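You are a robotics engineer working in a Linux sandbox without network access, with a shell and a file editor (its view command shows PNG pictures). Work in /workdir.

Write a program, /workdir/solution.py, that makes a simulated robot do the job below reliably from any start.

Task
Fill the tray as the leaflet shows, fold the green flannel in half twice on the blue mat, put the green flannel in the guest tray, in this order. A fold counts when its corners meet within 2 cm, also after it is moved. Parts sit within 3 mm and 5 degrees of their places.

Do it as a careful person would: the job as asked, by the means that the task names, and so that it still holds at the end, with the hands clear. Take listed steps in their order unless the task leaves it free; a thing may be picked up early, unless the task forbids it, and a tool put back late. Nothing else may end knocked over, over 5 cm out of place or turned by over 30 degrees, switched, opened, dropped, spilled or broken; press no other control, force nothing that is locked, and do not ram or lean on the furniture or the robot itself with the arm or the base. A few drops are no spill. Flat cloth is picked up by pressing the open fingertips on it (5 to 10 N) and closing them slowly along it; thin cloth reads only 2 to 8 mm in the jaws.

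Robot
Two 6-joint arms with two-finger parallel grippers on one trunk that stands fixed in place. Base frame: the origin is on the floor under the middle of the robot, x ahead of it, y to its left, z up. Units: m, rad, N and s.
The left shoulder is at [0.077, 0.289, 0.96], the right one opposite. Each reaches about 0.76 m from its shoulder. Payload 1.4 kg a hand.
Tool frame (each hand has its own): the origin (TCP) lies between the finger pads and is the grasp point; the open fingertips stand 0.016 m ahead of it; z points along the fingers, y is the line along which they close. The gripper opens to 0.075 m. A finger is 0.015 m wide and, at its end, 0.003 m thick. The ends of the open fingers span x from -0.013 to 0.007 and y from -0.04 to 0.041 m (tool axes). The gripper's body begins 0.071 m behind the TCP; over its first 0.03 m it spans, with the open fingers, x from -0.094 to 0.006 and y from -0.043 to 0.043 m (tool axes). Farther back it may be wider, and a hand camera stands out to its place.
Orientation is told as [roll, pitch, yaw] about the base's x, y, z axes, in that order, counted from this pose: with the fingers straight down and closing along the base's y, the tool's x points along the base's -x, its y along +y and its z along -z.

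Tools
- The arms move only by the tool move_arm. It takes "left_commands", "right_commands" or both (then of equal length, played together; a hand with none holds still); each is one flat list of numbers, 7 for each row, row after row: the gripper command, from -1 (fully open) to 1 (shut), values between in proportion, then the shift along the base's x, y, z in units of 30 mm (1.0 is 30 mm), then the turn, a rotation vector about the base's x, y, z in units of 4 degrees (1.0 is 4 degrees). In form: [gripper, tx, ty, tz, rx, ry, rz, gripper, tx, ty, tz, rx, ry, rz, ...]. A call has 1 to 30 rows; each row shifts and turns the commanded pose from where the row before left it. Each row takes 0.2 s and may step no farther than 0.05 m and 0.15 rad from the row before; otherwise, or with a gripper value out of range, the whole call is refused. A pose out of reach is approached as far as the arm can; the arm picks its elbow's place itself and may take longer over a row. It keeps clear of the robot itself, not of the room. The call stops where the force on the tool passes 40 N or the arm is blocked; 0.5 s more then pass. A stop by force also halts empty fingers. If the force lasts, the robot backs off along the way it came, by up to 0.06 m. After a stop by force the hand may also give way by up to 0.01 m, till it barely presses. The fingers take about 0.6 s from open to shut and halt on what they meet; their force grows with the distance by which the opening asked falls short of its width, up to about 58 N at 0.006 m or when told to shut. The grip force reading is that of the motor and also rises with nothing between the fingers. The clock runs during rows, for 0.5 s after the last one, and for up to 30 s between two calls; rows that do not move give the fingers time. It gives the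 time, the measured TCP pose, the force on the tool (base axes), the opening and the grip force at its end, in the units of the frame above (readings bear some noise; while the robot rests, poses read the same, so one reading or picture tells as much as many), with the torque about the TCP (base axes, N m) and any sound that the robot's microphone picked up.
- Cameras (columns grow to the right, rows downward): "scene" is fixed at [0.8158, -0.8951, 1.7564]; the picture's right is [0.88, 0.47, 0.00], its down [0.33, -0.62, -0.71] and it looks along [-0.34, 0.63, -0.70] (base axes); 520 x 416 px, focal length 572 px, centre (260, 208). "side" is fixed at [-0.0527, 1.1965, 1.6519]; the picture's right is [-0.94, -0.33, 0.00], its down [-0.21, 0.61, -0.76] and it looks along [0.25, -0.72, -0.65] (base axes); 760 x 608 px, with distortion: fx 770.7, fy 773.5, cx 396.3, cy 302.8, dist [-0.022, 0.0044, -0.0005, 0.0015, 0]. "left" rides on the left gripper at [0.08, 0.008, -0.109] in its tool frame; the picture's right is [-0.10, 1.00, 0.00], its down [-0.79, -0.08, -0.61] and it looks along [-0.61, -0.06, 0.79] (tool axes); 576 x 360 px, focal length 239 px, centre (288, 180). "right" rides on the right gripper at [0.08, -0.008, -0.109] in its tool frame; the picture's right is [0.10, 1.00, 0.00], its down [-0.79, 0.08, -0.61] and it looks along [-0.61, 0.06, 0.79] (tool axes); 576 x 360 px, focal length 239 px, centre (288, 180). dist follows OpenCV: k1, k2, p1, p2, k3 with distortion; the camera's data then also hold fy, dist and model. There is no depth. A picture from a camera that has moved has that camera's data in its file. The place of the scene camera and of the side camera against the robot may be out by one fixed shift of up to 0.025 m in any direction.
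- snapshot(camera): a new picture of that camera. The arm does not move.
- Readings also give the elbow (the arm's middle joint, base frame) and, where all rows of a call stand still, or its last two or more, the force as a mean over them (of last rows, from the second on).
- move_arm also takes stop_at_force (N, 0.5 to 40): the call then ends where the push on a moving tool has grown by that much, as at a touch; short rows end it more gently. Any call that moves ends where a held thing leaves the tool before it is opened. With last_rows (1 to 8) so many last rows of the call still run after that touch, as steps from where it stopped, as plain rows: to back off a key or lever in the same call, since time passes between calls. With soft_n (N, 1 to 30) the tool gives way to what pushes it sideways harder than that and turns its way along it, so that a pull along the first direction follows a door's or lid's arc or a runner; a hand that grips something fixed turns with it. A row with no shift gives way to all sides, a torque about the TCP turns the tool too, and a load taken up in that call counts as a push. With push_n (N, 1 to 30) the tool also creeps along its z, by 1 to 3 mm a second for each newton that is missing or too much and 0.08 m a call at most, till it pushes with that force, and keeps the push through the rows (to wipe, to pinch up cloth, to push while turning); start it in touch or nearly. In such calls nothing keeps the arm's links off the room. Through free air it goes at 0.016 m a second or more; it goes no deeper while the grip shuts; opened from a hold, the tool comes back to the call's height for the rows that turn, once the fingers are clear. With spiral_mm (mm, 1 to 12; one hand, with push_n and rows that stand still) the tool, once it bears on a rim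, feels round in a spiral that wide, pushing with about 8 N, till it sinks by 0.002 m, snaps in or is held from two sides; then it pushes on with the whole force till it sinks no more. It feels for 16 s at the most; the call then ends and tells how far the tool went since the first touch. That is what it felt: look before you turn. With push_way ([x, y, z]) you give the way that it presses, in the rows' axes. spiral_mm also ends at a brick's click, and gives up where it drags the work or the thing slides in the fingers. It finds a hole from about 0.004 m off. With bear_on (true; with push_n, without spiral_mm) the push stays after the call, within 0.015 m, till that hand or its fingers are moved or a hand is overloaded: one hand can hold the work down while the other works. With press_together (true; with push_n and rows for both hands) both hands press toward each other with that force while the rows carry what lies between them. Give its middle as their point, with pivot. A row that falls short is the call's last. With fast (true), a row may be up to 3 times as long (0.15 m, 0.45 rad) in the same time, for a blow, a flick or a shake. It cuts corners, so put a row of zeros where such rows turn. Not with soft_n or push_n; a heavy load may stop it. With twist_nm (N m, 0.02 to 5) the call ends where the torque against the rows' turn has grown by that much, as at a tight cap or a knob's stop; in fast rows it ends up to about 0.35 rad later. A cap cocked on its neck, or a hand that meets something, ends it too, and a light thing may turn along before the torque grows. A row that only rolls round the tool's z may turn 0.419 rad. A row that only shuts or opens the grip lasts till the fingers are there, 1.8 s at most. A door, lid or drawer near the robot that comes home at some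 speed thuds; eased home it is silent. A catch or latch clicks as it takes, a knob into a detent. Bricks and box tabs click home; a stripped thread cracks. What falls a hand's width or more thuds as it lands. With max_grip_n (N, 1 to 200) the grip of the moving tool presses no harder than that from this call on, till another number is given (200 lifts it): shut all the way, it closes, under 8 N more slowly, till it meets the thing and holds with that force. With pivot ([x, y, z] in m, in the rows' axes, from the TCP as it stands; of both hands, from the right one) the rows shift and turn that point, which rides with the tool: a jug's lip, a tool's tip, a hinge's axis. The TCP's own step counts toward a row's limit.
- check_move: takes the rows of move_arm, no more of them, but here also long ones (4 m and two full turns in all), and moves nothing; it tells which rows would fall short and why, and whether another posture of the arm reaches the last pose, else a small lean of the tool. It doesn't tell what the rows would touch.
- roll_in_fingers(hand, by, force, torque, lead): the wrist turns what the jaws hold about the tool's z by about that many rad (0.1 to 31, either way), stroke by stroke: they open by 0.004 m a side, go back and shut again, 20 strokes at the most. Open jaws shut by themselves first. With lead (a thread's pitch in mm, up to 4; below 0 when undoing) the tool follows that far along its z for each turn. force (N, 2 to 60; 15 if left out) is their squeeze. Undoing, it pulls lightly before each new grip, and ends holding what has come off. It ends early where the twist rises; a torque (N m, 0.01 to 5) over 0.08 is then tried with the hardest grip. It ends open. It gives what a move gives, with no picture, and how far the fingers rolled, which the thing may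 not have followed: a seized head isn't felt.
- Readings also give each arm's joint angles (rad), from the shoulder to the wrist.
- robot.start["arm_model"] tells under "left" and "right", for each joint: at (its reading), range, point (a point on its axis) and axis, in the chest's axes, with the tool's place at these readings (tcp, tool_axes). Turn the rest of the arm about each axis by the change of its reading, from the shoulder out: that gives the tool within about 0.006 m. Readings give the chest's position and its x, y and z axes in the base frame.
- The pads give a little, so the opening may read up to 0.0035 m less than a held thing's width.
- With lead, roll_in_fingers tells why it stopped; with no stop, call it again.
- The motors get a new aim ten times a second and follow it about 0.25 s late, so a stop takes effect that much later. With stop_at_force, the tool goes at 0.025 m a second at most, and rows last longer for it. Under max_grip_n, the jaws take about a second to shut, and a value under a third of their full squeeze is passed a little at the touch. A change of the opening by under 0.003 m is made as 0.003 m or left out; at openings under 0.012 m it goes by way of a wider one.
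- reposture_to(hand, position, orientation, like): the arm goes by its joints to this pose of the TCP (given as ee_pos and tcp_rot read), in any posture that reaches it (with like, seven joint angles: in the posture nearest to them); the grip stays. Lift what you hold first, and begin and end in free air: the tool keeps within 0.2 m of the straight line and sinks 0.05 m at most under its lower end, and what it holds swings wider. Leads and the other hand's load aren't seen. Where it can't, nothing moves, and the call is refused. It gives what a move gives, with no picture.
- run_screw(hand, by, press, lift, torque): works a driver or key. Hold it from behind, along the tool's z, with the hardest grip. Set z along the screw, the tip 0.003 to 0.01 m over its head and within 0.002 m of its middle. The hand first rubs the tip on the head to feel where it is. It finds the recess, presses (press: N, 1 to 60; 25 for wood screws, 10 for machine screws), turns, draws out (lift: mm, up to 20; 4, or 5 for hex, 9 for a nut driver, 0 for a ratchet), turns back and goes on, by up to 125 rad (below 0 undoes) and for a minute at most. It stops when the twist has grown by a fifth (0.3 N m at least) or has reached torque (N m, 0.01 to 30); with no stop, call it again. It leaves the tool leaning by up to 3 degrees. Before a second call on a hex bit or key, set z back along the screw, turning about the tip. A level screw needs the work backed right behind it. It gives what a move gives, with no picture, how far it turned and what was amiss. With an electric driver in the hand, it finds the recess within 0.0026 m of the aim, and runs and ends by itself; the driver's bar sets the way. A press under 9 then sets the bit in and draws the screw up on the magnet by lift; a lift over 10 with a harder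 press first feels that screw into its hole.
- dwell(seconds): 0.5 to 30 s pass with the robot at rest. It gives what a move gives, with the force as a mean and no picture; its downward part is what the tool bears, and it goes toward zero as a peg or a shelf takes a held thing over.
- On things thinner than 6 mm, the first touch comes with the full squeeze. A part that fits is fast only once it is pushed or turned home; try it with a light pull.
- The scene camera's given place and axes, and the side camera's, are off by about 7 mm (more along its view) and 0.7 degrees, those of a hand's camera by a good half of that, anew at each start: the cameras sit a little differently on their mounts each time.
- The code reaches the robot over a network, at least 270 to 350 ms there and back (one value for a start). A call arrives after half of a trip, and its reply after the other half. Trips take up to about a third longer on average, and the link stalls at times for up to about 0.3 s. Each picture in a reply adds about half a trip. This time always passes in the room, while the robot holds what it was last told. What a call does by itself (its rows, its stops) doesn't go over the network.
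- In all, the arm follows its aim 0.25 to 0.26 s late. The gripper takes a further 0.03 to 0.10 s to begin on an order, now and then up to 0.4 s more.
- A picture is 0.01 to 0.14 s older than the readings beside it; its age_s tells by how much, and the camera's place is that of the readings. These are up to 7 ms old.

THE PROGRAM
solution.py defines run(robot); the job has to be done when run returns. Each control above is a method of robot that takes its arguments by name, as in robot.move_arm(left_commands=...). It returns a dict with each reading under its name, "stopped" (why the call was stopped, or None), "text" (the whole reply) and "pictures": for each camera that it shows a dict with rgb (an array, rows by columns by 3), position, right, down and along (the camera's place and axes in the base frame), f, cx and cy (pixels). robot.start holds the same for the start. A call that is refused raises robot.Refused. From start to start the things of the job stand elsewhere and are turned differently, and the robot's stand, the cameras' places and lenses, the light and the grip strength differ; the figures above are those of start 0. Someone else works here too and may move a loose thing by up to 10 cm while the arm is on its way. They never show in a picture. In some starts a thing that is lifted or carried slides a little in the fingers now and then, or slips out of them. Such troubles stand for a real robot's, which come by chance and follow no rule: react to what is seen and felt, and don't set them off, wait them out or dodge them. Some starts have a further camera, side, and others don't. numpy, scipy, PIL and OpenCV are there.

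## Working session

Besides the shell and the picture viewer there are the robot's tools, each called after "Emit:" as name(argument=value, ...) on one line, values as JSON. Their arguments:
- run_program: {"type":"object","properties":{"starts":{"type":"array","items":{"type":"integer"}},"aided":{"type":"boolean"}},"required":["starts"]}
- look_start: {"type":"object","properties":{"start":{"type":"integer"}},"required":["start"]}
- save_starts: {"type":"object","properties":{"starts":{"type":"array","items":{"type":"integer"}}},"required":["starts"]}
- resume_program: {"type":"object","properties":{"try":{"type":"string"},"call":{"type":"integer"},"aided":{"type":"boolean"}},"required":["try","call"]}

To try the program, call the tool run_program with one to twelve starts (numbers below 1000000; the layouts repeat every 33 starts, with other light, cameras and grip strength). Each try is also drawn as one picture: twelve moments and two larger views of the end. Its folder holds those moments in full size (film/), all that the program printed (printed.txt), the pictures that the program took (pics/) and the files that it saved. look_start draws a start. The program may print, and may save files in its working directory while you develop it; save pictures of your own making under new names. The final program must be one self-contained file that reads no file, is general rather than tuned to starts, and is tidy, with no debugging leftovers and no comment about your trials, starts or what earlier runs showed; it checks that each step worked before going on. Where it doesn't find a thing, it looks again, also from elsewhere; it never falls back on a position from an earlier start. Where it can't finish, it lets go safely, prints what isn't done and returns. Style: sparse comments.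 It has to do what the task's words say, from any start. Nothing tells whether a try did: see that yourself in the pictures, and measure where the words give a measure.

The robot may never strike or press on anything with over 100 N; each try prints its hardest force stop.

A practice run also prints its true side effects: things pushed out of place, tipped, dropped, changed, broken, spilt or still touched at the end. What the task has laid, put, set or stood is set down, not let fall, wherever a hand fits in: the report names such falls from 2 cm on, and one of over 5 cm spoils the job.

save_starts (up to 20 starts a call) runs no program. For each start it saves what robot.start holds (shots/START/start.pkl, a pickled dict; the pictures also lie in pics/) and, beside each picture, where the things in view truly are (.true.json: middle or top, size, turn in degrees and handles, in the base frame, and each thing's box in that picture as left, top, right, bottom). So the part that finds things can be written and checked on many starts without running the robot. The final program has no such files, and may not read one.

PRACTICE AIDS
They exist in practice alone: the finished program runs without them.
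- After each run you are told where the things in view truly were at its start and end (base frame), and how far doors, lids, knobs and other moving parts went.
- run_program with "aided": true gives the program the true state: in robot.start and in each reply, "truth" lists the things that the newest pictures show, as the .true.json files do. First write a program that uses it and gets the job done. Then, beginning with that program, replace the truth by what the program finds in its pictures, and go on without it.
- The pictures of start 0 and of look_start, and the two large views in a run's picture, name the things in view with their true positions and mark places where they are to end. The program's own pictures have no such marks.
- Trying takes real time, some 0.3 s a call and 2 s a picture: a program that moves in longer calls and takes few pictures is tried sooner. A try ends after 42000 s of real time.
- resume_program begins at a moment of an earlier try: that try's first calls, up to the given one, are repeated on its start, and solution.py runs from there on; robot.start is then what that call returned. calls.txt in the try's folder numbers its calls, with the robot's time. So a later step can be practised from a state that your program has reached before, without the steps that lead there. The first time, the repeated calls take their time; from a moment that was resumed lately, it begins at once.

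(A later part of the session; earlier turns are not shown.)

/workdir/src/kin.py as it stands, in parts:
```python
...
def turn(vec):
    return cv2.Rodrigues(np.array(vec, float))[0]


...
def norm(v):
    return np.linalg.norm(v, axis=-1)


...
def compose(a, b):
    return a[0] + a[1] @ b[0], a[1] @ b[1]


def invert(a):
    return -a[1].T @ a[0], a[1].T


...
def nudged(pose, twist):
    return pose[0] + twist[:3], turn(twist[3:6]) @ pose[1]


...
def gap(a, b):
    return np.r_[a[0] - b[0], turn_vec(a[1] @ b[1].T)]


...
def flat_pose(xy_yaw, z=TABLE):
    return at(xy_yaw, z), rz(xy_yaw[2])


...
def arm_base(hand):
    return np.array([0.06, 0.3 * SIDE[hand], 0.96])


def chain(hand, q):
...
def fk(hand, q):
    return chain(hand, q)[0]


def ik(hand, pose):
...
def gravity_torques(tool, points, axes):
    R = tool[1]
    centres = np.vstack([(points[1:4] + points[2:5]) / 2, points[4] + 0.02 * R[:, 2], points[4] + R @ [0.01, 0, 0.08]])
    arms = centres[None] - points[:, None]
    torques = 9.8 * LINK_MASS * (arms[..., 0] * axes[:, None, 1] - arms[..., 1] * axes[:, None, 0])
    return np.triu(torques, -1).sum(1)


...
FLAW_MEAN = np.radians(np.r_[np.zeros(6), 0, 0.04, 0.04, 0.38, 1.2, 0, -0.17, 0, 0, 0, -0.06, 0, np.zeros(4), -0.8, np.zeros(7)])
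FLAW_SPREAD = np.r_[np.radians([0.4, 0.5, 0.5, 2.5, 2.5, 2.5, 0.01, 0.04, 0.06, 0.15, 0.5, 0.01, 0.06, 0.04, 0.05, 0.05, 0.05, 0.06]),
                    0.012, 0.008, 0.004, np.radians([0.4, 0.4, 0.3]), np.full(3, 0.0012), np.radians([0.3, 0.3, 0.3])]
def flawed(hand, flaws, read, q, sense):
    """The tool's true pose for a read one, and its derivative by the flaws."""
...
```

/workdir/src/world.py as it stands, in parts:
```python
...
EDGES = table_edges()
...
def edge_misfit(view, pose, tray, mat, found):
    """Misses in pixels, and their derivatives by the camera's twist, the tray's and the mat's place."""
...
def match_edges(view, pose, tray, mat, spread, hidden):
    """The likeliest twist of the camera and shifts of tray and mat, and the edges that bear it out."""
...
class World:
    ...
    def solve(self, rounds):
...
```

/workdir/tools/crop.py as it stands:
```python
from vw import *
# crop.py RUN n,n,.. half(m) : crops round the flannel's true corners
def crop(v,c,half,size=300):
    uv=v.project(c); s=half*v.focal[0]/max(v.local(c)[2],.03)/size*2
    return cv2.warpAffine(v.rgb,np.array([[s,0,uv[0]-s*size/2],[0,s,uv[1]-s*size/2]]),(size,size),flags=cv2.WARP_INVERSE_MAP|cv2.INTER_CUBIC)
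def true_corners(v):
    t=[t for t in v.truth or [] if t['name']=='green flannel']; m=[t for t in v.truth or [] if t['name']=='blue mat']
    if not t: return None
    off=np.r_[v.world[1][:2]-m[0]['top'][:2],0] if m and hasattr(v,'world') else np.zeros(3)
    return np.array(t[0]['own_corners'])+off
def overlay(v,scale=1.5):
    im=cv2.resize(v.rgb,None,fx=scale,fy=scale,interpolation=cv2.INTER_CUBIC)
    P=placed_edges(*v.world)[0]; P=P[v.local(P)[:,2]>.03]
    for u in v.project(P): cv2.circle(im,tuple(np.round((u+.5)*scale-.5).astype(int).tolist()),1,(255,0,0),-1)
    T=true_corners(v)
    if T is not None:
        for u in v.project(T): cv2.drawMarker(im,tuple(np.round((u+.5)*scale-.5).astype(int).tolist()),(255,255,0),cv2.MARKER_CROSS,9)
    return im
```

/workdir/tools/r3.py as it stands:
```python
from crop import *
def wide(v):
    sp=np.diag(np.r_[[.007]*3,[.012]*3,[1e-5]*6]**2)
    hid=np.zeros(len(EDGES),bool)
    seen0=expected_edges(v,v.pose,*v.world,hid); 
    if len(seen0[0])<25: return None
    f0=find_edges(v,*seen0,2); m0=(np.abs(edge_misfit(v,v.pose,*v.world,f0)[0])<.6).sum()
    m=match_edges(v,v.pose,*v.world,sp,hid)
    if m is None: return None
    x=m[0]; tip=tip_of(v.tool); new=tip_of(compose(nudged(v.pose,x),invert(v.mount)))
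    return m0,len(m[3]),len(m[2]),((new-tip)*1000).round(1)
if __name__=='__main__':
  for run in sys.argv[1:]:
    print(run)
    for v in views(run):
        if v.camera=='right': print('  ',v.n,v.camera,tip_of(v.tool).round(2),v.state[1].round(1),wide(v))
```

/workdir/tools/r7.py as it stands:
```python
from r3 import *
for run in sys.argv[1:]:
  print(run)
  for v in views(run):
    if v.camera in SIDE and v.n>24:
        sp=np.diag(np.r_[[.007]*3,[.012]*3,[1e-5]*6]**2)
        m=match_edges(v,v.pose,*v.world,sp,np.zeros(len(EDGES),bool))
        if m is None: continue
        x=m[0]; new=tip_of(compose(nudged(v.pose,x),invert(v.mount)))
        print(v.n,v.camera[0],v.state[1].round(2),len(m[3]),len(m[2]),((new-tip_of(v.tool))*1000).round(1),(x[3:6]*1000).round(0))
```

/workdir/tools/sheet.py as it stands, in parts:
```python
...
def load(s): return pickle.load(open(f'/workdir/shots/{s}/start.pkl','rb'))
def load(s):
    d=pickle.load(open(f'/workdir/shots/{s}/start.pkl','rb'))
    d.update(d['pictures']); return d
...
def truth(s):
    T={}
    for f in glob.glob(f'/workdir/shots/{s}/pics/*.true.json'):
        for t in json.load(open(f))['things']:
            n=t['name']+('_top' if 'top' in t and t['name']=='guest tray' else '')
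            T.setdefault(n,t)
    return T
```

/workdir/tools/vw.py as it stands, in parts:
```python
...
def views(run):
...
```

```bash
cd /workdir/tools; python3 r7.py 021_start10 | cut -c1-110; cut -c1-250 ../runs/021_start10/say.txt | sed -n '3p;7p;8p;9p;11p'; python3 r7.py 021_start1 021_start2 | sed -E 's/^([0-9]*) (.) \[ *[^ ]+ +([^ ]+)[^]]*\] [0-9]+ [0-9]+/\2 \3/' | cut -c1-48 | paste - - - 
```

```text
021_start10
26 r [0.76 0.49 1.09 1.14 1.57 0.  ] 425 426 [-0.  -0.5  0.2] [-1. -1. -2.]
28 r [ 0.75  0.58  1.02  1.14  1.57 -0.  ] 403 405 [-0.3 -0.1  0.4] [-1. -1. -0.]
30 r [ 0.75  0.68  0.94  1.13  1.57 -0.  ] 380 382 [-1.   0.1  0.4] [-1. -1.  1.]
32 r [ 0.75  0.74  0.88  1.14  1.57 -0.  ] 373 376 [-2.1 -0.6  0.2] [-1. -0.  0.]
34 r [ 0.75  0.78  0.86  1.14  1.57 -0.  ] 374 374 [-3.7 -0.7  0.1] [-2.  2.  1.]
36 r [ 0.75  0.84  0.81  1.14  1.57 -0.01] 361 363 [-5.8 -0.6 -0.1] [-2.  3.  3.]
38 r [ 0.75  0.89  0.75  1.15  1.57 -0.01] 338 344 [-8.1 -0.3 -0.6] [-2.  5.  4.]
40 r [ 0.75  0.93  0.73  1.13  1.57 -0.  ] 328 333 [-9.1 -0.3 -0.7] [-2.  6.  5.]
42 r [ 0.75  0.98  0.69  1.13  1.57 -0.  ] 312 317 [-11.   0.  -1.] [-2.  7.  6.]
44 r [ 0.75  1.02  0.66  1.13  1.57 -0.  ] 293 301 [-12.3   0.2  -1.4] [-3.  8.  7.]
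46 r [0.76 0.96 0.71 1.14 1.57 0.  ] 331 336 [-10.7   0.5  -1.1] [-2.  6.  7.]
48 r [0.76 0.91 0.74 1.15 1.57 0.  ] 348 352 [-9.6  1.  -0.8] [-1.  6.  7.]
50 r [0.76 0.87 0.78 1.16 1.57 0.  ] 363 365 [-8.5  1.2 -0.6] [-1.  4.  7.]
52 r [0.76 0.82 0.82 1.15 1.57 0.  ] 372 375 [-6.7  1.3 -0.2] [-1.  3.  6.]
54 r [0.76 0.71 0.91 1.15 1.57 0.  ] 387 388 [-2.4  1.  -0.2] [-0.  0.  3.]
56 r [0.76 0.61 0.99 1.16 1.57 0.  ] 413 413 [-1.4  1.  -0.1] [-0. -1.  3.]
58 r [0.76 0.61 0.99 1.16 1.57 0.  ] 412 412 [-1.4  1.1  0. ] [-0. -1.  3.]
60 r [0.76 0.61 0.99 1.16 1.57 0.  ] 412 412 [-1.3  1.1  0. ] [-0. -1.  3.]
62 r [0.76 0.61 0.99 1.16 1.57 0.  ] 412 412 [-1.4  1.1  0.1] [-0. -1.  3.]
64 r [0.76 0.61 0.99 1.16 1.57 0.  ] 412 412 [-1.4  1.1 -0. ] [-0. -1.  3.]
66 r [0.76 0.61 0.99 1.16 1.57 0.  ] 411 412 [-1.2  1.   0.1] [-0. -1.  3.]
68 r [0.76 0.61 1.   1.16 1.57 0.  ] 411 412 [-1.1  1.1  0.1] [ 0. -1.  2.]
72 l [0.65 0.49 1.09 1.15 1.57 0.  ] 266 276 [-0.2 -0.7 -0.1] [-1. -1.  0.]
74 l [0.65 0.59 1.01 1.15 1.57 0.  ] 252 265 [-1.  -1.8 -0.2] [-0. -0. -1.]
76 l [0.65 0.68 0.94 1.14 1.57 0.  ] 246 255 [-0.5 -1.2 -0.4] [-1. -1. -0.]
78 l [0.65 0.79 0.84 1.14 1.57 0.  ] 223 236 [-1.1 -1.7 -0.4] [-0. -0. -1.]
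80 l [0.65 0.89 0.75 1.15 1.57 0.  ] 217 231 [-1.5 -2.  -0.2] [-0. -1. -3.]
82 l [0.65 0.99 0.68 1.14 1.57 0.  ] 212 231 [-0.3 -0.9 -0.3] [ 0. -1.  1.]
84 l [0.65 1.02 0.66 1.13 1.57 0.  ] 213 237 [-0.2 -0.1 -0.2] [ 0. -0.  2.]
86 l [0.65 0.8  0.84 1.14 1.57 0.  ] 245 257 [-0.5 -1.1 -0.3] [ 0. -1. -0.]
88 l [0.65 0.61 1.   1.16 1.57 0.  ] 256 270 [ 0.  -0.2 -0.4] [ 1. -1.  1.]
[28 59s] right_contact_force: [-1.8, -2.6, -1.5] | right_torque: [0.01, 0.01, -0.04] | right_elbow: [0.1811, -0.1871, 1.18] | chest position: [0.0, 0.0001, 0.9601] | chest axes: [[1.0, 0.0, 0.0], [0.0, 1.0, 0.0], [0.0, 0.0, 1.0]] [-0.96  0.15  1.61  
[36 68s] right_contact_force: [-1.7, -2.2, -1.0] | right_torque: [0.01, -0.03, 0.01] | right_elbow: [0.2179, -0.153, 1.1371] | chest position: [0.0, 0.0001, 0.9601] | chest axes: [[1.0, 0.0, 0.0], [0.0, 1.0, 0.0], [0.0, 0.0, 1.0]] [-0.96  0.15  1.61 
[38 70s] right_contact_force: [-1.5, -1.9, -1.2] | right_torque: [-0.02, -0.02, 0.03] | right_elbow: [0.2249, -0.1471, 1.1258] | chest position: [0.0, 0.0001, 0.9601] | chest axes: [[1.0, 0.0, 0.0], [0.0, 1.0, 0.0], [0.0, 0.0, 1.0]] [-0.96  0.15  1.6
[40 72s] right_contact_force: [1.2, 0.1, 0.3] | right_torque: [-0.05, 0.0, 0.03] | right_elbow: [0.2288, -0.1421, 1.118] | chest position: [0.0, 0.0001, 0.9601] | chest axes: [[1.0, 0.0, 0.0], [0.0, 1.0, 0.0], [0.0, 0.0, 1.0]] [-0.96  0.15  1.61  1.1
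[44 76s] right_contact_force: [-2.2, -1.9, -0.8] | right_torque: [-0.03, 0.0, 0.03] | right_elbow: [0.2389, -0.1318, 1.0978] | chest position: [0.0, 0.0001, 0.9601] | chest axes: [[1.0, 0.0, 0.0], [0.0, 1.0, 0.0], [0.0, 0.0, 1.0]] [-0.96  0.15  1.61 
021_start1	r 0.49 [-0.3  0.2 -0.1] [-1. -0.  1.]	r 0.59 [-0.3  0.4  0.2] [-1. -0.  1.]
r 0.7 [-0.4  0.5  0.2] [-0. -1.  2.]	r 0.74 [-0.6  0.7  0.2] [-1. -0.  3.]	r 0.79 [-0.6  0.5  0.3] [-1. -0.  2.]
r 0.84 [-0.5  0.6  0.1] [-1. -1.  2.]	r 0.89 [-0.4  0.1 -0. ] [-1. -1.  2.]	r 0.94 [-0.9  0.7  0.2] [-0. -1.  3.]
r 0.99 [-1.   0.3  0.1] [-1. -1.  3.]	r 1.04 [-2.7  0.8 -0.9] [-1.  1.  4.]	r 0.96 [-1.1  0.1 -0.2] [-0. -1.  2.]
r 0.91 [-0.8  0.4 -0.3] [-1. -0.  2.]	r 0.87 [-0.7  0.3 -0.3] [-0. -0.  2.]	r 0.82 [-0.6  0.4 -0.4] [-1. -0.  2.]
r 0.72 [-0.6  0.7 -0.4] [-1. -0.  3.]	r 0.61 [-0.5  0.8 -0.3] [-1.  1.  3.]	r 0.61 [-0.5  0.8 -0.3] [-1.  1.  3.]
r 0.61 [-0.5  0.8 -0.3] [-1.  1.  3.]	r 0.61 [-0.6  0.9 -0.3] [-1.  1.  3.]	r 0.61 [-0.5  0.9 -0.3] [-1.  1.  3.]
r 0.61 [-0.6  0.9 -0.4] [-1.  1.  3.]	r 0.61 [-0.6  0.9 -0.2] [-1.  1.  3.]	r 0.61 [-0.6  0.9 -0.3] [-1.  1.  3.]
l 0.5 [-0.4 -0.5  0.4] [-1. -0.  0.]	l 0.59 [-0.5 -0.5  0.3] [-0.  0.  0.]	l 0.7 [-1.  -0.9  0.3] [ 0. -0. -1.]
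l 0.79 [-1.2 -0.7  0.2] [ 0. -0. -1.]	l 0.89 [-1.3 -0.9 -0.1] [ 0.  0. -2.]	l 0.99 [-1.3 -1.  -0.1] [-1.  0. -2.]
l 1.04 [-1.3 -0.9  0. ] [-1. -0. -1.]	l 0.81 [-1.1 -1.  -0.1] [-0.  1. -1.]	l 0.62 [-0.7 -0.6 -0.1] [ 1. -0. -0.]
021_start2	r 0.5 [ 0.4 -0.3  0.2] [-1. -1. -1.]	r 0.6 [-0.   0.7  0.1] [ 0. -2.  1.]
r 0.7 [-0.2  0.9 -0.1] [-0. -2.  2.]	r 0.74 [-0.4  1.4 -0. ] [-0. -2.  2.]	r 0.79 [-0.9  1.6  0. ] [-0. -2.  3.]
r 0.84 [-1.1  2.1 -0.1] [-0. -2.  3.]	r 0.9 [-0.9  1.7 -0. ] [-0. -2.  3.]	r 0.96 [-0.8  2.   0. ] [-1. -2.  3.]
r 1.01 [-0.8  1.9  0.2] [-0. -2.  3.]	r 1.06 [-0.8  1.8  0.1] [-1. -2.  2.]	r 0.98 [-1.1  2.3 -0.9] [-1. -1.  3.]
r 0.93 [-0.8  1.9 -0.5] [-1. -1.  3.]	r 0.88 [-0.5  1.5 -0.3] [-1. -2.  3.]	r 0.82 [-0.2  1.1 -0.5] [-1. -1.  2.]
r 0.72 [-0.3  1.5 -0.4] [-1. -1.  3.]	r 0.62 [ 0.1  0.7 -0.3] [-1. -2. -0.]	r 0.62 [ 0.   0.7 -0.2] [-1. -1. -0.]
r 0.62 [ 0.   0.7 -0.3] [-1. -1. -0.]	r 0.62 [ 0.   0.6 -0.2] [-1. -1.  0.]	r 0.62 [-0.   0.7 -0.2] [-1. -1.  0.]
r 0.62 [-0.   0.7 -0.1] [-1. -1. -0.]	r 0.62 [-0.   0.7 -0.1] [-1. -1.  0.]	r 0.62 [-0.1  0.7 -0.1] [-1. -1.  0.]
l 0.49 [0.2 0.  0.1] [-0.  1. -1.]	l 0.58 [-0.3 -0.1  0. ] [-1.  1. -1.]	l 0.69 [-0.6 -0.8 -0.2] [-1.  0. -2.]
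l 0.78 [-0.9 -1.1  0. ] [-0.  0. -2.]	l 0.88 [-0.7 -1.  -0.3] [-0.  0. -2.]	l 0.99 [-0.9 -0.9 -0.5] [-1.  0. -2.]
l 1.03 [-1.1 -0.7 -0.3] [-1.  1. -2.]	l 0.82 [ 0.  -0.3 -0.3] [-1.  0.  0.]	l 0.61 [ 0.4  0.1 -0.1] [-0.  1.  0.]
```

```bash
cd /workdir/tools; cat > r8.py <<'E'
from crop import *
from scipy.optimize import least_squares
import os
def measure(runs,hand):
    key='/workdir/v/m_'+'_'.join(runs)+hand+'.pkl'
    if os.path.exists(key): return pickle.load(open(key,'rb'))
    out=[]; ref=None
    for run in runs:
        V=[v for v in views(run) if v.camera==hand]; W=V[-1].world
        if ref is None: ref=W; mount=V[-1].mount
        T=compose(flat_pose(ref[0]),invert(flat_pose(W[0])))
        for v in V:
            sp=np.diag(np.r_[[.007]*3,[.012]*3,[1e-5]*6]**2)
            m=match_edges(v,v.pose,*W,sp,np.zeros(len(EDGES),bool))
            if m is None or len(m[3])<60: continue
            pose=nudged(v.pose,m[0]); J=edge_misfit(v,pose,*W,m[1])[1][:,:6]
            C=np.linalg.inv(J.T@J/.5**2+np.eye(6))+np.diag(np.repeat([.0003,.0008],3)**2)
            out.append((v.n,v.state,compose(T,pose),np.linalg.cholesky(np.linalg.inv(C)).T))
    pickle.dump((out,mount),open(key,'wb')); return out,mount
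def jac(hand,q):
    tool,points,axes=chain(hand,q); return np.hstack([np.cross(axes,tool[0]-points),axes]).T,tool
def need(hand,f,q):
    J,tool=jac(hand,q); t=np.r_[f[18:21]+np.cross(f[21:24],tool[0]-arm_base(hand)),f[21:24]]
    return np.linalg.solve(J,t),J,t
def predict(hand,f,state,mount,s):
    g=f[:30].copy(); g[18:24]*=s
    return compose(flawed(hand,g,*state)[0],mount)
if __name__=='__main__':
    hand='right'; M,mount=measure(['020_start10','021_start10'],hand)
    n=len(M)
    def res(x):
        f=FLAW_MEAN+FLAW_SPREAD*x[:30]
        return np.concatenate([x[:30]*.5,[(s-1)*(3 if m[1][1][1]>.66 else 300) for s,m in zip(x[30:],M)]]+[m[3]@gap(predict(hand,f,m[1],mount,s),m[2]) for s,m in zip(x[30:],M)])
    r=least_squares(res,np.r_[np.zeros(30),np.ones(n)],max_nfev=12); f=FLAW_MEAN+FLAW_SPREAD*r.x[:30]
    print('cost',2*r.cost,6*n,'foot',f[18:21]*1000,np.degrees(f[21:24]),'offs',np.degrees(f[:6]))
    for s,m in sorted(zip(r.x[30:],M),key=lambda a:a[0])[:45:2]:
        dq=need(hand,f,m[1][1])[0]; print(m[0],m[1][1].round(2),'s %.2f'%s,np.degrees(dq).round(1),'max*s %.2f l2*s %.2f'%(np.degrees(abs(dq).max())*s,np.degrees(norm(dq))*s))
E
time python3 r8.py
```

```text
cost 1019.1255902877693 396 foot [ 7.9089  2.7279 -2.7964] [ 0.0533 -0.6463 -0.4057] offs [ 0.4804 -0.4868  0.7837  4.162   2.133  -4.9024]
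44 [ 0.75  1.02  0.66  1.13  1.57 -0.  ] s -0.03 [-0.7  3.3 -6.7  2.8  0.3 -0.4] max*s -0.20 l2*s -0.24
42 [ 0.75  0.98  0.69  1.13  1.57 -0.  ] s 0.07 [-0.7  3.1 -6.2  2.6  0.3 -0.4] max*s 0.44 l2*s 0.53
46 [0.76 0.96 0.71 1.14 1.57 0.  ] s 0.09 [-0.7  2.9 -5.8  2.4  0.3 -0.4] max*s 0.51 l2*s 0.61
48 [0.95 1.01 0.64 1.13 1.52 0.6 ] s 0.13 [-0.8  3.1 -6.1  2.6  0.3 -0.6] max*s 0.77 l2*s 0.94
54 [ 0.95  1.    0.65  1.13  1.52 -0.4 ] s 0.13 [-0.8  3.  -5.9  2.5  0.3 -0.6] max*s 0.79 l2*s 0.96
62 [ 0.95  1.    0.65  1.12  1.8  -0.3 ] s 0.14 [-0.8  2.9 -5.7  2.2  0.3 -0.6] max*s 0.80 l2*s 0.97
56 [ 0.95  0.99  0.66  1.12  1.21 -0.3 ] s 0.15 [-0.8  3.1 -6.   2.7  0.3 -0.6] max*s 0.89 l2*s 1.08
50 [0.95 1.   0.65 1.13 1.52 1.  ] s 0.16 [-0.8  3.1 -6.   2.5  0.3 -0.6] max*s 0.97 l2*s 1.17
60 [ 0.95  1.    0.67  1.12  1.59 -0.3 ] s 0.17 [-0.8  2.9 -5.7  2.3  0.3 -0.6] max*s 0.95 l2*s 1.16
42 [ 0.95  1.    0.66  1.12  1.52 -0.2 ] s 0.18 [-0.8  3.  -5.8  2.4  0.3 -0.6] max*s 1.05 l2*s 1.28
40 [ 0.95  0.99  0.68  1.11  1.52 -0.3 ] s 0.20 [-0.8  2.9 -5.6  2.3  0.3 -0.6] max*s 1.11 l2*s 1.35
64 [ 0.95  1.    0.67  1.11  2.   -0.3 ] s 0.24 [-0.8  2.7 -5.3  1.9  0.3 -0.6] max*s 1.28 l2*s 1.53
88 [0.8  0.91 0.75 1.14 1.65 0.41] s 0.27 [-0.7  2.6 -5.1  1.9  0.3 -0.4] max*s 1.39 l2*s 1.66
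52 [0.76 0.82 0.82 1.15 1.57 0.  ] s 0.43 [-0.7  2.3 -4.4  1.6  0.3 -0.4] max*s 1.85 l2*s 2.23
28 [ 1.18  1.09  0.67  1.11  1.52 -0.3 ] s 0.55 [-1.   2.5 -4.8  2.1  0.4 -0.7] max*s 2.68 l2*s 3.31
54 [0.76 0.71 0.91 1.15 1.57 0.  ] s 0.80 [-0.7  1.9 -3.5  1.1  0.3 -0.4] max*s 2.83 l2*s 3.40
30 [ 0.75  0.68  0.94  1.13  1.57 -0.  ] s 0.96 [-0.7  1.9 -3.4  1.   0.3 -0.4] max*s 3.21 l2*s 3.87
17 [0.81 0.67 0.89 1.42 1.56 0.  ] s 0.98 [-0.7  1.9 -3.3  1.   0.4 -0.4] max*s 3.24 l2*s 3.93
56 [0.76 0.61 0.99 1.16 1.57 0.  ] s 1.00 [-0.7  1.7 -2.9  0.7  0.3 -0.4] max*s 2.94 l2*s 3.57
60 [0.76 0.61 0.99 1.16 1.57 0.  ] s 1.00 [-0.7  1.7 -2.9  0.7  0.3 -0.4] max*s 2.93 l2*s 3.56
66 [0.76 0.61 0.99 1.16 1.57 0.  ] s 1.00 [-0.7  1.7 -2.9  0.7  0.3 -0.4] max*s 2.94 l2*s 3.56
19 [ 0.77  0.56  1.3   1.03  1.6  -0.44] s 1.00 [-0.7  1.4 -2.4  0.4  0.3 -0.4] max*s 2.37 l2*s 2.94
19 [ 0.77  0.56  1.29  1.03  1.6  -0.44] s 1.00 [-0.7  1.4 -2.4  0.5  0.3 -0.4] max*s 2.38 l2*s 2.95
real	0m43.080s
user	0m48.263s
sys	0m0.861s
```

```bash
cd /workdir/tools; cat > r9.py <<'E'
from r8 import *
for runs,hand in ((['020_start10','021_start10'],'right'),(['021_start1'],'right'),(['021_start2'],'right'),(['021_start10'],'left')):
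    M,mount=measure(runs,hand); s=int(runs[0].split('start')[1])
    W=[v for v in views(runs[0]) if v.camera==hand][-1].world
    T=compose(flat_pose(np.r_[truth(s)['guest tray']['centre'][:2],0]),invert(flat_pose(W[0])))
    print(runs,hand)
    sel=[m for m in M if abs(m[1][1][5])<.02 and abs(m[1][1][4]-1.57)<.01 and abs(m[1][1][3]-1.14)<.03][:10]
    if len(runs)>1: sel+=[m for m in M[:40] if m[0] in (26,28,30,32,66,72,80,84,88,92)]
    for n,state,pose,_ in sel:
        tool=compose(compose(T,pose),invert(mount)); q=ik(hand,tool)
        print(n,state[1].round(2),np.degrees(q-state[1]).round(2),(gap(tool,state[0])*1000).round(1))
E
python3 r9.py
```

```text
['020_start10', '021_start10'] right
26 [0.76 0.49 1.09 1.14 1.57 0.  ] [-0.94  4.18 -5.35  5.73  2.17 -5.71] [   9.3  -15.2   -8.2 -108.3   10.6   63.3]
28 [ 0.75  0.58  1.02  1.14  1.57 -0.  ] [-0.8   4.65 -6.48  6.36  2.29 -5.67] [   8.9  -14.9   -7.9 -108.    11.5   65. ]
30 [ 0.75  0.68  0.94  1.13  1.57 -0.  ] [-0.69  5.13 -7.73  7.14  2.32 -5.64] [   8.3  -14.8   -7.8 -108.    11.9   67. ]
32 [ 0.75  0.74  0.88  1.14  1.57 -0.  ] [-0.55  5.02 -7.69  7.36  2.33 -5.52] [   7.   -15.7   -8.  -108.    14.3   67.1]
34 [ 0.75  0.78  0.86  1.14  1.57 -0.  ] [-0.49  5.04 -7.62  7.45  2.21 -5.51] [   5.6  -15.8   -7.9 -107.4   16.4   68.7]
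36 [ 0.75  0.84  0.81  1.14  1.57 -0.01] [-0.41  4.91 -7.64  7.6   2.21 -5.39] [   3.5  -15.8   -8.  -107.4   18.4   70.8]
38 [ 0.75  0.89  0.75  1.15  1.57 -0.01] [-0.2   4.91 -7.61  7.77  2.21 -5.28] [   1.1  -15.7   -8.5 -107.8   20.3   72.7]
40 [ 0.75  0.93  0.73  1.13  1.57 -0.  ] [-0.14  4.84 -7.64  7.84  2.2  -5.28] [   0.4  -15.7   -8.6 -107.4   21.2   74. ]
42 [ 0.75  0.98  0.69  1.13  1.57 -0.  ] [ 0.11  4.8  -7.48  7.88  2.2  -5.21] [  -1.5  -15.6   -8.9 -106.9   22.7   76. ]
44 [ 0.75  1.02  0.66  1.13  1.57 -0.  ] [ 0.16  4.78 -7.51  7.88  2.21 -5.13] [  -2.8  -15.4   -9.1 -107.4   23.6   77.3]
26 [1.18 0.61 1.51 0.32 1.54 0.1 ] [-1.69  3.12 -3.49  5.66  1.56 -6.64] [  20.4  -17.3  -17.1 -118.   -47.8   45.6]
28 [ 1.18  1.09  0.67  1.11  1.52 -0.3 ] [-0.91  5.03 -7.83  8.04  2.45 -5.98] [  14.1  -18.7   -8.9 -105.4  -26.    75.6]
30 [ 1.26  0.66  0.66  1.18  1.53 -0.23] [-1.62  3.3  -3.91  5.76  1.81 -6.54] [  20.6  -15.8  -15.8 -111.2  -57.4   48.4]
32 [ 0.97  1.06  0.68  0.78  1.54 -0.52] [-0.14  5.81 -9.68  9.15  1.83 -5.46] [   3.7  -13.4  -14.9 -119.7  -12.8   61. ]
66 [ 0.89  0.51  1.96 -0.16  1.59  0.74] [-1.3   3.2  -3.83  5.56  1.32 -6.2 ] [  12.1  -14.   -20.  -128.4  -14.5   38.4]
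72 [ 0.45  0.12  2.21  0.29  1.1  -0.98] [-0.26  3.99 -3.61  4.07  2.17 -5.29] [  8.5  -7.3 -12.4 -83.1   3.9  50.5]
80 [ 1.03 -0.07  2.4   0.26  1.85 -0.44] [-2.6   3.36 -1.62  2.13  1.26 -7.35] [  16.2  -16.3   -7.9 -131.2  -11.5   51.3]
84 [0.58 0.98 0.77 1.31 1.53 0.88] [ 0.13  4.8  -7.59  7.73  2.25 -5.01] [ -6.3 -13.2  -5.8 -81.6  46.1  88.2]
88 [0.8  0.91 0.75 1.14 1.65 0.41] [ 0.04  4.96 -7.67  7.69  2.2  -5.39] [  -0.6  -14.5   -9.2 -112.5   21.2   78.5]
92 [0.88 0.79 1.   0.97 1.58 0.44] [-1.07  4.88 -7.38  7.23  2.22 -5.92] [  11.4  -17.9  -10.  -111.8    1.5   65.8]
['021_start1'] right
26 [0.46 0.49 1.09 1.15 1.57 0.  ] [ 0.02  2.4  -2.62  2.9   1.22 -1.36] [  0.8  -5.2  -6.4 -45.1  28.3  13.3]
28 [0.46 0.59 1.01 1.14 1.57 0.  ] [-0.16  2.58 -3.22  3.24  1.11 -1.42] [  0.9  -5.3  -6.3 -45.2  28.5  13.5]
30 [0.46 0.7  0.92 1.15 1.57 0.  ] [-0.14  2.95 -3.91  3.66  1.12 -1.4 ] [  0.8  -5.6  -6.4 -45.   29.2  14.4]
32 [0.46 0.74 0.89 1.14 1.57 0.  ] [-0.14  3.06 -4.25  3.83  1.12 -1.45] [  0.7  -5.5  -6.4 -45.5  29.3  15.4]
34 [0.46 0.79 0.85 1.14 1.57 0.  ] [-0.26  3.28 -4.83  4.12  1.12 -1.46] [  0.8  -5.9  -6.4 -45.   29.5  15.2]
36 [0.46 0.84 0.81 1.14 1.57 0.  ] [-0.13  3.44 -5.11  4.37  1.13 -1.45] [  0.8  -5.9  -6.7 -45.2  29.3  15.3]
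38 [0.46 0.89 0.75 1.15 1.57 0.  ] [-0.24  3.84 -5.83  4.76  1.2  -1.48] [  0.9  -6.7  -6.8 -45.   29.6  14.7]
40 [0.46 0.94 0.7  1.15 1.57 0.  ] [-0.13  4.15 -6.54  5.07  1.2  -1.55] [  0.5  -6.2  -6.7 -44.8  29.9  15.8]
42 [0.46 0.99 0.67 1.15 1.57 0.  ] [-0.13  4.48 -7.23  5.44  1.08 -1.55] [  0.4  -6.8  -6.9 -45.3  30.2  16.4]
44 [0.46 1.04 0.63 1.14 1.57 0.  ] [-0.13  4.58 -7.31  5.51  0.97 -1.54] [ -1.3  -6.5  -7.9 -45.   32.4  17.6]
['021_start2'] right
26 [0.65 0.5  1.09 1.14 1.57 0.  ] [ 1.23 -0.76  1.38 -1.33  3.38  3.01] [ -1.1   2.2   0.2 -16.6 -31.2 -49.8]
28 [0.65 0.6  1.   1.14 1.57 0.  ] [ 1.48 -0.9   1.63 -1.6   3.37  3.01] [ -1.4   3.2  -0.2 -16.5 -32.  -47.7]
30 [0.65 0.7  0.91 1.16 1.57 0.  ] [ 1.31 -0.93  1.87 -1.69  3.31  2.95] [ -1.6   3.3  -0.8 -18.  -32.4 -46.6]
32 [0.65 0.74 0.87 1.16 1.57 0.  ] [ 1.36 -0.9   1.93 -1.72  3.37  3.02] [ -1.8   3.8  -0.8 -18.3 -32.5 -46. ]
34 [0.65 0.79 0.84 1.14 1.57 0.  ] [ 1.36 -0.98  2.06 -1.83  3.32  2.98] [ -2.2   3.9  -0.9 -18.7 -32.7 -45.2]
36 [0.65 0.84 0.8  1.15 1.57 0.  ] [ 1.36 -1.05  2.18 -1.86  3.32  2.99] [ -2.4   4.3  -1.2 -19.4 -32.4 -44.7]
38 [0.65 0.9  0.74 1.16 1.57 0.  ] [ 1.3  -1.08  2.24 -1.97  3.33  2.95] [ -2.2   3.9  -1.3 -20.1 -32.9 -45.2]
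40 [0.65 0.96 0.68 1.16 1.57 0.  ] [ 1.29 -1.06  2.63 -2.16  3.32  2.95] [ -2.    4.1  -1.4 -20.6 -32.9 -45. ]
42 [0.65 1.01 0.64 1.16 1.57 0.  ] [ 1.23 -1.25  2.75 -2.16  3.33  2.92] [ -2.    3.8  -1.3 -20.4 -32.8 -45.1]
44 [0.65 1.06 0.58 1.17 1.57 0.  ] [ 1.22 -1.33  3.08 -2.45  3.21  2.93] [ -1.9   3.7  -1.6 -21.2 -32.9 -45.1]
['021_start10'] left
72 [0.65 0.49 1.09 1.15 1.57 0.  ] [-0.13  0.67 -0.73  1.07  0.34 -1.46] [  0.9   3.6  -2.   23.1   5.  -19.6]
74 [0.65 0.59 1.01 1.15 1.57 0.  ] [-0.    0.81 -1.08  1.33  0.4  -1.48] [  0.3   2.6  -2.2  23.8   5.9 -21. ]
76 [0.65 0.68 0.94 1.14 1.57 0.  ] [-0.1   0.94 -1.27  1.38  0.4  -1.44] [  1.    3.4  -2.5  23.1   6.1 -19.8]
78 [0.65 0.79 0.84 1.14 1.57 0.  ] [-0.1   1.15 -1.73  1.66  0.34 -1.57] [  0.6   3.1  -2.5  23.4   6.9 -21. ]
80 [0.65 0.89 0.75 1.15 1.57 0.  ] [-0.24  1.37 -2.08  1.89  0.27 -1.59] [  0.4   3.1  -2.4  23.2   6.8 -22.4]
82 [0.65 0.99 0.68 1.14 1.57 0.  ] [-0.01  1.63 -2.72  2.2   0.41 -1.58] [  0.7   3.   -2.5  23.3   7.4 -22.1]
84 [0.65 1.02 0.66 1.13 1.57 0.  ] [-0.13  1.65 -2.87  2.28  0.29 -1.58] [  0.9   4.   -2.5  23.2   7.6 -21.5]
86 [0.65 0.8  0.84 1.14 1.57 0.  ] [-0.    1.22 -1.72  1.72  0.35 -1.55] [  0.2   2.5  -2.6  24.2   7.4 -23.1]
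88 [0.65 0.61 1.   1.16 1.57 0.  ] [ 0.01  0.95 -1.04  1.31  0.47 -1.54] [  0.4   3.1  -2.6  25.    6.2 -21.6]
```

```bash
cd /workdir/tools; cat > r10.py <<'E'
from r8 import *
def predict2(hand,f,state,mount,c,kind):
    read,q,sense=state
    tool,points,axes=chain(hand,q); load=gravity_torques(tool,points,axes)
    q1=q+f[:6]+f[6:12]*load+f[12:18]*sense
    J,t1=jac(hand,q1); T=turn(f[21:24]); goal=(points[0]+T@(t1[0]-points[0])+f[18:21],T@t1[1])
    if 'lin' in kind: d=np.linalg.solve(J,gap(goal,t1))
    else:
        q2=ik(hand,goal); d=np.linalg.solve(J,gap(goal,t1)) if q2 is None else q2-q1
    size=np.abs(d).max() if 'max' in kind else norm(d)
    s=min(1,c/size)
    P=compose(fk(hand,q1+s*d),compose(invert(tool),read))
    return compose(compose(P,(f[24:27],turn(f[27:30]))),mount),s
if __name__=='__main__':
  for runs,hand in ((['020_start10','021_start10'],'right'),(['020_start1','021_start1'],'right')):
    M,mount=measure(runs,hand); s=int(runs[0].split('start')[1]); M=M[::2] if len(M)>50 else M
    W=[v for v in views(runs[0]) if v.camera==hand][-1].world
    T=compose(flat_pose(np.r_[truth(s)['guest tray']['centre'][:2],0]),invert(flat_pose(W[0])))
    M=[(n,st,compose(T,p),I) for n,st,p,I in M]
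    for kind in ('lin max','ik max','lin l2','ik l2'):
        def res(x):
            f=FLAW_MEAN+FLAW_SPREAD*x[:30]
            return np.concatenate([x[:30]*.5]+[m[3]@gap(predict2(hand,f,m[1],mount,x[30]*.1,kind)[0],m[2]) for m in M])
        x0=np.r_[np.zeros(30),9.]; r=least_squares(res,x0,max_nfev=5); r.x[30]=1; r=least_squares(res,r.x,max_nfev=15); f=FLAW_MEAN+FLAW_SPREAD*r.x[:30]
        print(runs[0],kind,'cost %.0f/%d'%(2*r.cost,6*len(M)),'c %.3f'%(r.x[30]*.1),'foot',(f[18:21]*1000).round(1),np.degrees(f[21:24]).round(2),'offs',np.degrees(f[:6]).round(2),'sag',np.degrees(f[6:12]).round(2),'play',np.degrees(f[12:18]).round(2))
E
time python3 r10.py
```

```text
020_start10 lin max cost 250/198 c 0.165 foot [20.3  6.1 -3.3] [ 0.11 -0.98 -0.83] offs [ 1.18 -0.08  0.7   4.11  1.83 -4.5 ] sag [-0.    0.05  0.    0.38  1.41 -0.  ] play [-0.07 -0.03 -0.   -0.   -0.02 -0.03]
020_start10 ik max cost 551/198 c 0.124 foot [15.7  3.2 -4.8] [ 0.21 -0.95 -0.45] offs [ 0.52  1.48 -0.76  4.28  1.87 -4.85] sag [ 0.   -0.    0.04  0.26  1.02 -0.  ] play [-0.06 -0.04 -0.01  0.   -0.04 -0.01]
020_start10 lin l2 cost 1056/198 c 0.072 foot [16.6 -0.5 -7.7] [ 0.01 -0.71 -0.47] offs [ 0.63  1.58 -1.14  4.63  2.06 -4.57] sag [ 0.    0.04 -0.12  0.33  0.21 -0.  ] play [-0.1  -0.06 -0.01 -0.03 -0.02 -0.01]
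020_start10 ik l2 cost 547/198 c 0.157 foot [16.   3.1 -5.5] [ 0.23 -1.   -0.49] offs [ 0.6   1.49 -0.84  4.41  1.85 -4.77] sag [-0.    0.    0.04  0.23  0.99 -0.  ] play [-0.06 -0.03 -0.01 -0.   -0.04 -0.02]
020_start1 lin max cost 74/186 c 0.170 foot [10.9  2.5 -2.3] [-0.29 -1.86 -0.9 ] offs [ 0.92  0.79  0.58  1.86  0.06 -1.08] sag [0.   0.06 0.04 0.4  1.13 0.  ] play [-0.09 -0.01  0.01  0.01 -0.03 -0.01]
020_start1 ik max cost 100/186 c 0.213 foot [10.2  1.9 -3.2] [-0.31 -1.89 -0.68] offs [ 0.68  0.85  0.44  2.1   0.05 -1.05] sag [-0.    0.06  0.    0.43  0.97  0.  ] play [-0.09 -0.01  0.01  0.01 -0.04 -0.01]
020_start1 lin l2 cost 74/186 c 0.200 foot [10.9  2.5 -2.3] [-0.29 -1.86 -0.9 ] offs [ 0.92  0.79  0.58  1.86  0.06 -1.08] sag [-0.    0.06  0.04  0.4   1.13  0.  ] play [-0.09 -0.01  0.01  0.01 -0.03 -0.01]
020_start1 ik l2 cost 100/186 c 0.253 foot [10.2  1.9 -3.2] [-0.31 -1.89 -0.68] offs [ 0.68  0.85  0.44  2.1   0.05 -1.05] sag [0.   0.06 0.   0.43 0.97 0.  ] play [-0.09 -0.01  0.01  0.01 -0.04 -0.01]
real	1m4.349s
user	1m7.649s
sys	0m0.930s
```

```bash
cd /workdir/tools; cat > r11.py <<'E'
from r8 import *
def predict2(hand,f,state,mount,c,lam,kind):
    read,q,sense=state
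    tool,points,axes=chain(hand,q); load=gravity_torques(tool,points,axes)
    sl=f[:6]+f[6:12]*load+f[12:18]*sense; q1=q+sl
    J,t1=jac(hand,q if 'J0' in kind else q+f[:6] if 'J1' in kind else q1)
    t=np.r_[f[18:21]+np.cross(f[21:24],t1[0]-points[0]),f[21:24]]
    d=J.T@np.linalg.solve(J@J.T+lam**2*np.eye(6),t)
    s=min(1,c/np.abs(d).max())
    P=compose(fk(hand,q1+s*d),compose(invert(tool),read))
    return compose(compose(P,(f[24:27],turn(f[27:30]))),mount),s
if __name__=='__main__':
  for runs,hand in ((['020_start10','021_start10'],'right'),):
    M,mount=measure(runs,hand); s=int(runs[0].split('start')[1]); M=M[::2] if len(M)>50 else M
    W=[v for v in views(runs[0]) if v.camera==hand][-1].world
    T=compose(flat_pose(np.r_[truth(s)['guest tray']['centre'][:2],0]),invert(flat_pose(W[0])))
    M=[(n,st,compose(T,p),I) for n,st,p,I in M]
    for kind in ('J0','J2'):
      for damp in (0,1):
        def res(x):
            f=FLAW_MEAN+FLAW_SPREAD*x[:30]
            return np.concatenate([x[:30]*.5]+[m[3]@gap(predict2(hand,f,m[1],mount,x[30]*.1,x[31]*.01*damp,kind)[0],m[2]) for m in M])
        x0=np.r_[np.zeros(30),1.65,1.]; x0[18]=1.6; x0[19]=.7; x0[23]=-2.5; x0[0]=2.5; x0[3:6]=1.6,.7,-1.8; r=least_squares(res,x0,max_nfev=25); f=FLAW_MEAN+FLAW_SPREAD*r.x[:30]
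        print(runs[0],kind,'cost %.0f/%d'%(2*r.cost,6*len(M)),'c %.3f lam %.3f'%(r.x[30]*.1,r.x[31]*.01*damp),'foot',(f[18:21]*1000).round(1),np.degrees(f[21:24]).round(2),'offs',np.degrees(f[:6]).round(2),'sag',np.degrees(f[6:12]).round(2),'play',np.degrees(f[12:18]).round(2),'tool',f[24:27]*1000,np.degrees(f[27:]))
E
time python3 r11.py
```

```text
020_start10 J0 cost 253/198 c 0.166 lam 0.000 foot [20.3  6.  -3.4] [ 0.12 -1.1  -0.87] offs [ 1.13 -0.01  0.7   4.08  1.85 -4.49] sag [0.   0.04 0.02 0.32 1.42 0.  ] play [-0.07 -0.02  0.    0.   -0.03 -0.02] tool [ 1.0817 -0.3442  1.0248] [ 0.1424  0.0809 -0.0672]
020_start10 J0 cost 248/198 c 0.163 lam 0.012 foot [20.7  6.1 -3.6] [ 0.13 -1.13 -0.93] offs [ 1.22 -0.08  0.79  4.08  1.84 -4.44] sag [-0.    0.04  0.02  0.31  1.44  0.  ] play [-0.07 -0.02  0.    0.   -0.02 -0.02] tool [ 0.9294 -0.4016  0.9113] [ 0.1427  0.0792 -0.0804]
020_start10 J2 cost 249/198 c 0.165 lam 0.000 foot [20.2  6.1 -3.3] [ 0.11 -0.98 -0.83] offs [ 1.18 -0.09  0.7   4.11  1.83 -4.5 ] sag [ 0.    0.05  0.01  0.38  1.41 -0.  ] play [-0.07 -0.03 -0.   -0.   -0.02 -0.03] tool [ 1.0287 -0.3021  0.9831] [ 0.1215  0.0617 -0.0137]
020_start10 J2 cost 248/198 c 0.163 lam 0.008 foot [20.4  6.2 -3.4] [ 0.11 -0.99 -0.87] offs [ 1.23 -0.12  0.74  4.12  1.82 -4.47] sag [-0.    0.05  0.    0.38  1.41 -0.  ] play [-0.07 -0.03 -0.   -0.   -0.02 -0.03] tool [ 0.9562 -0.3271  0.8823] [ 0.1213  0.0601 -0.0214]
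real	0m10.485s
user	0m9.588s
sys	0m0.184s
```

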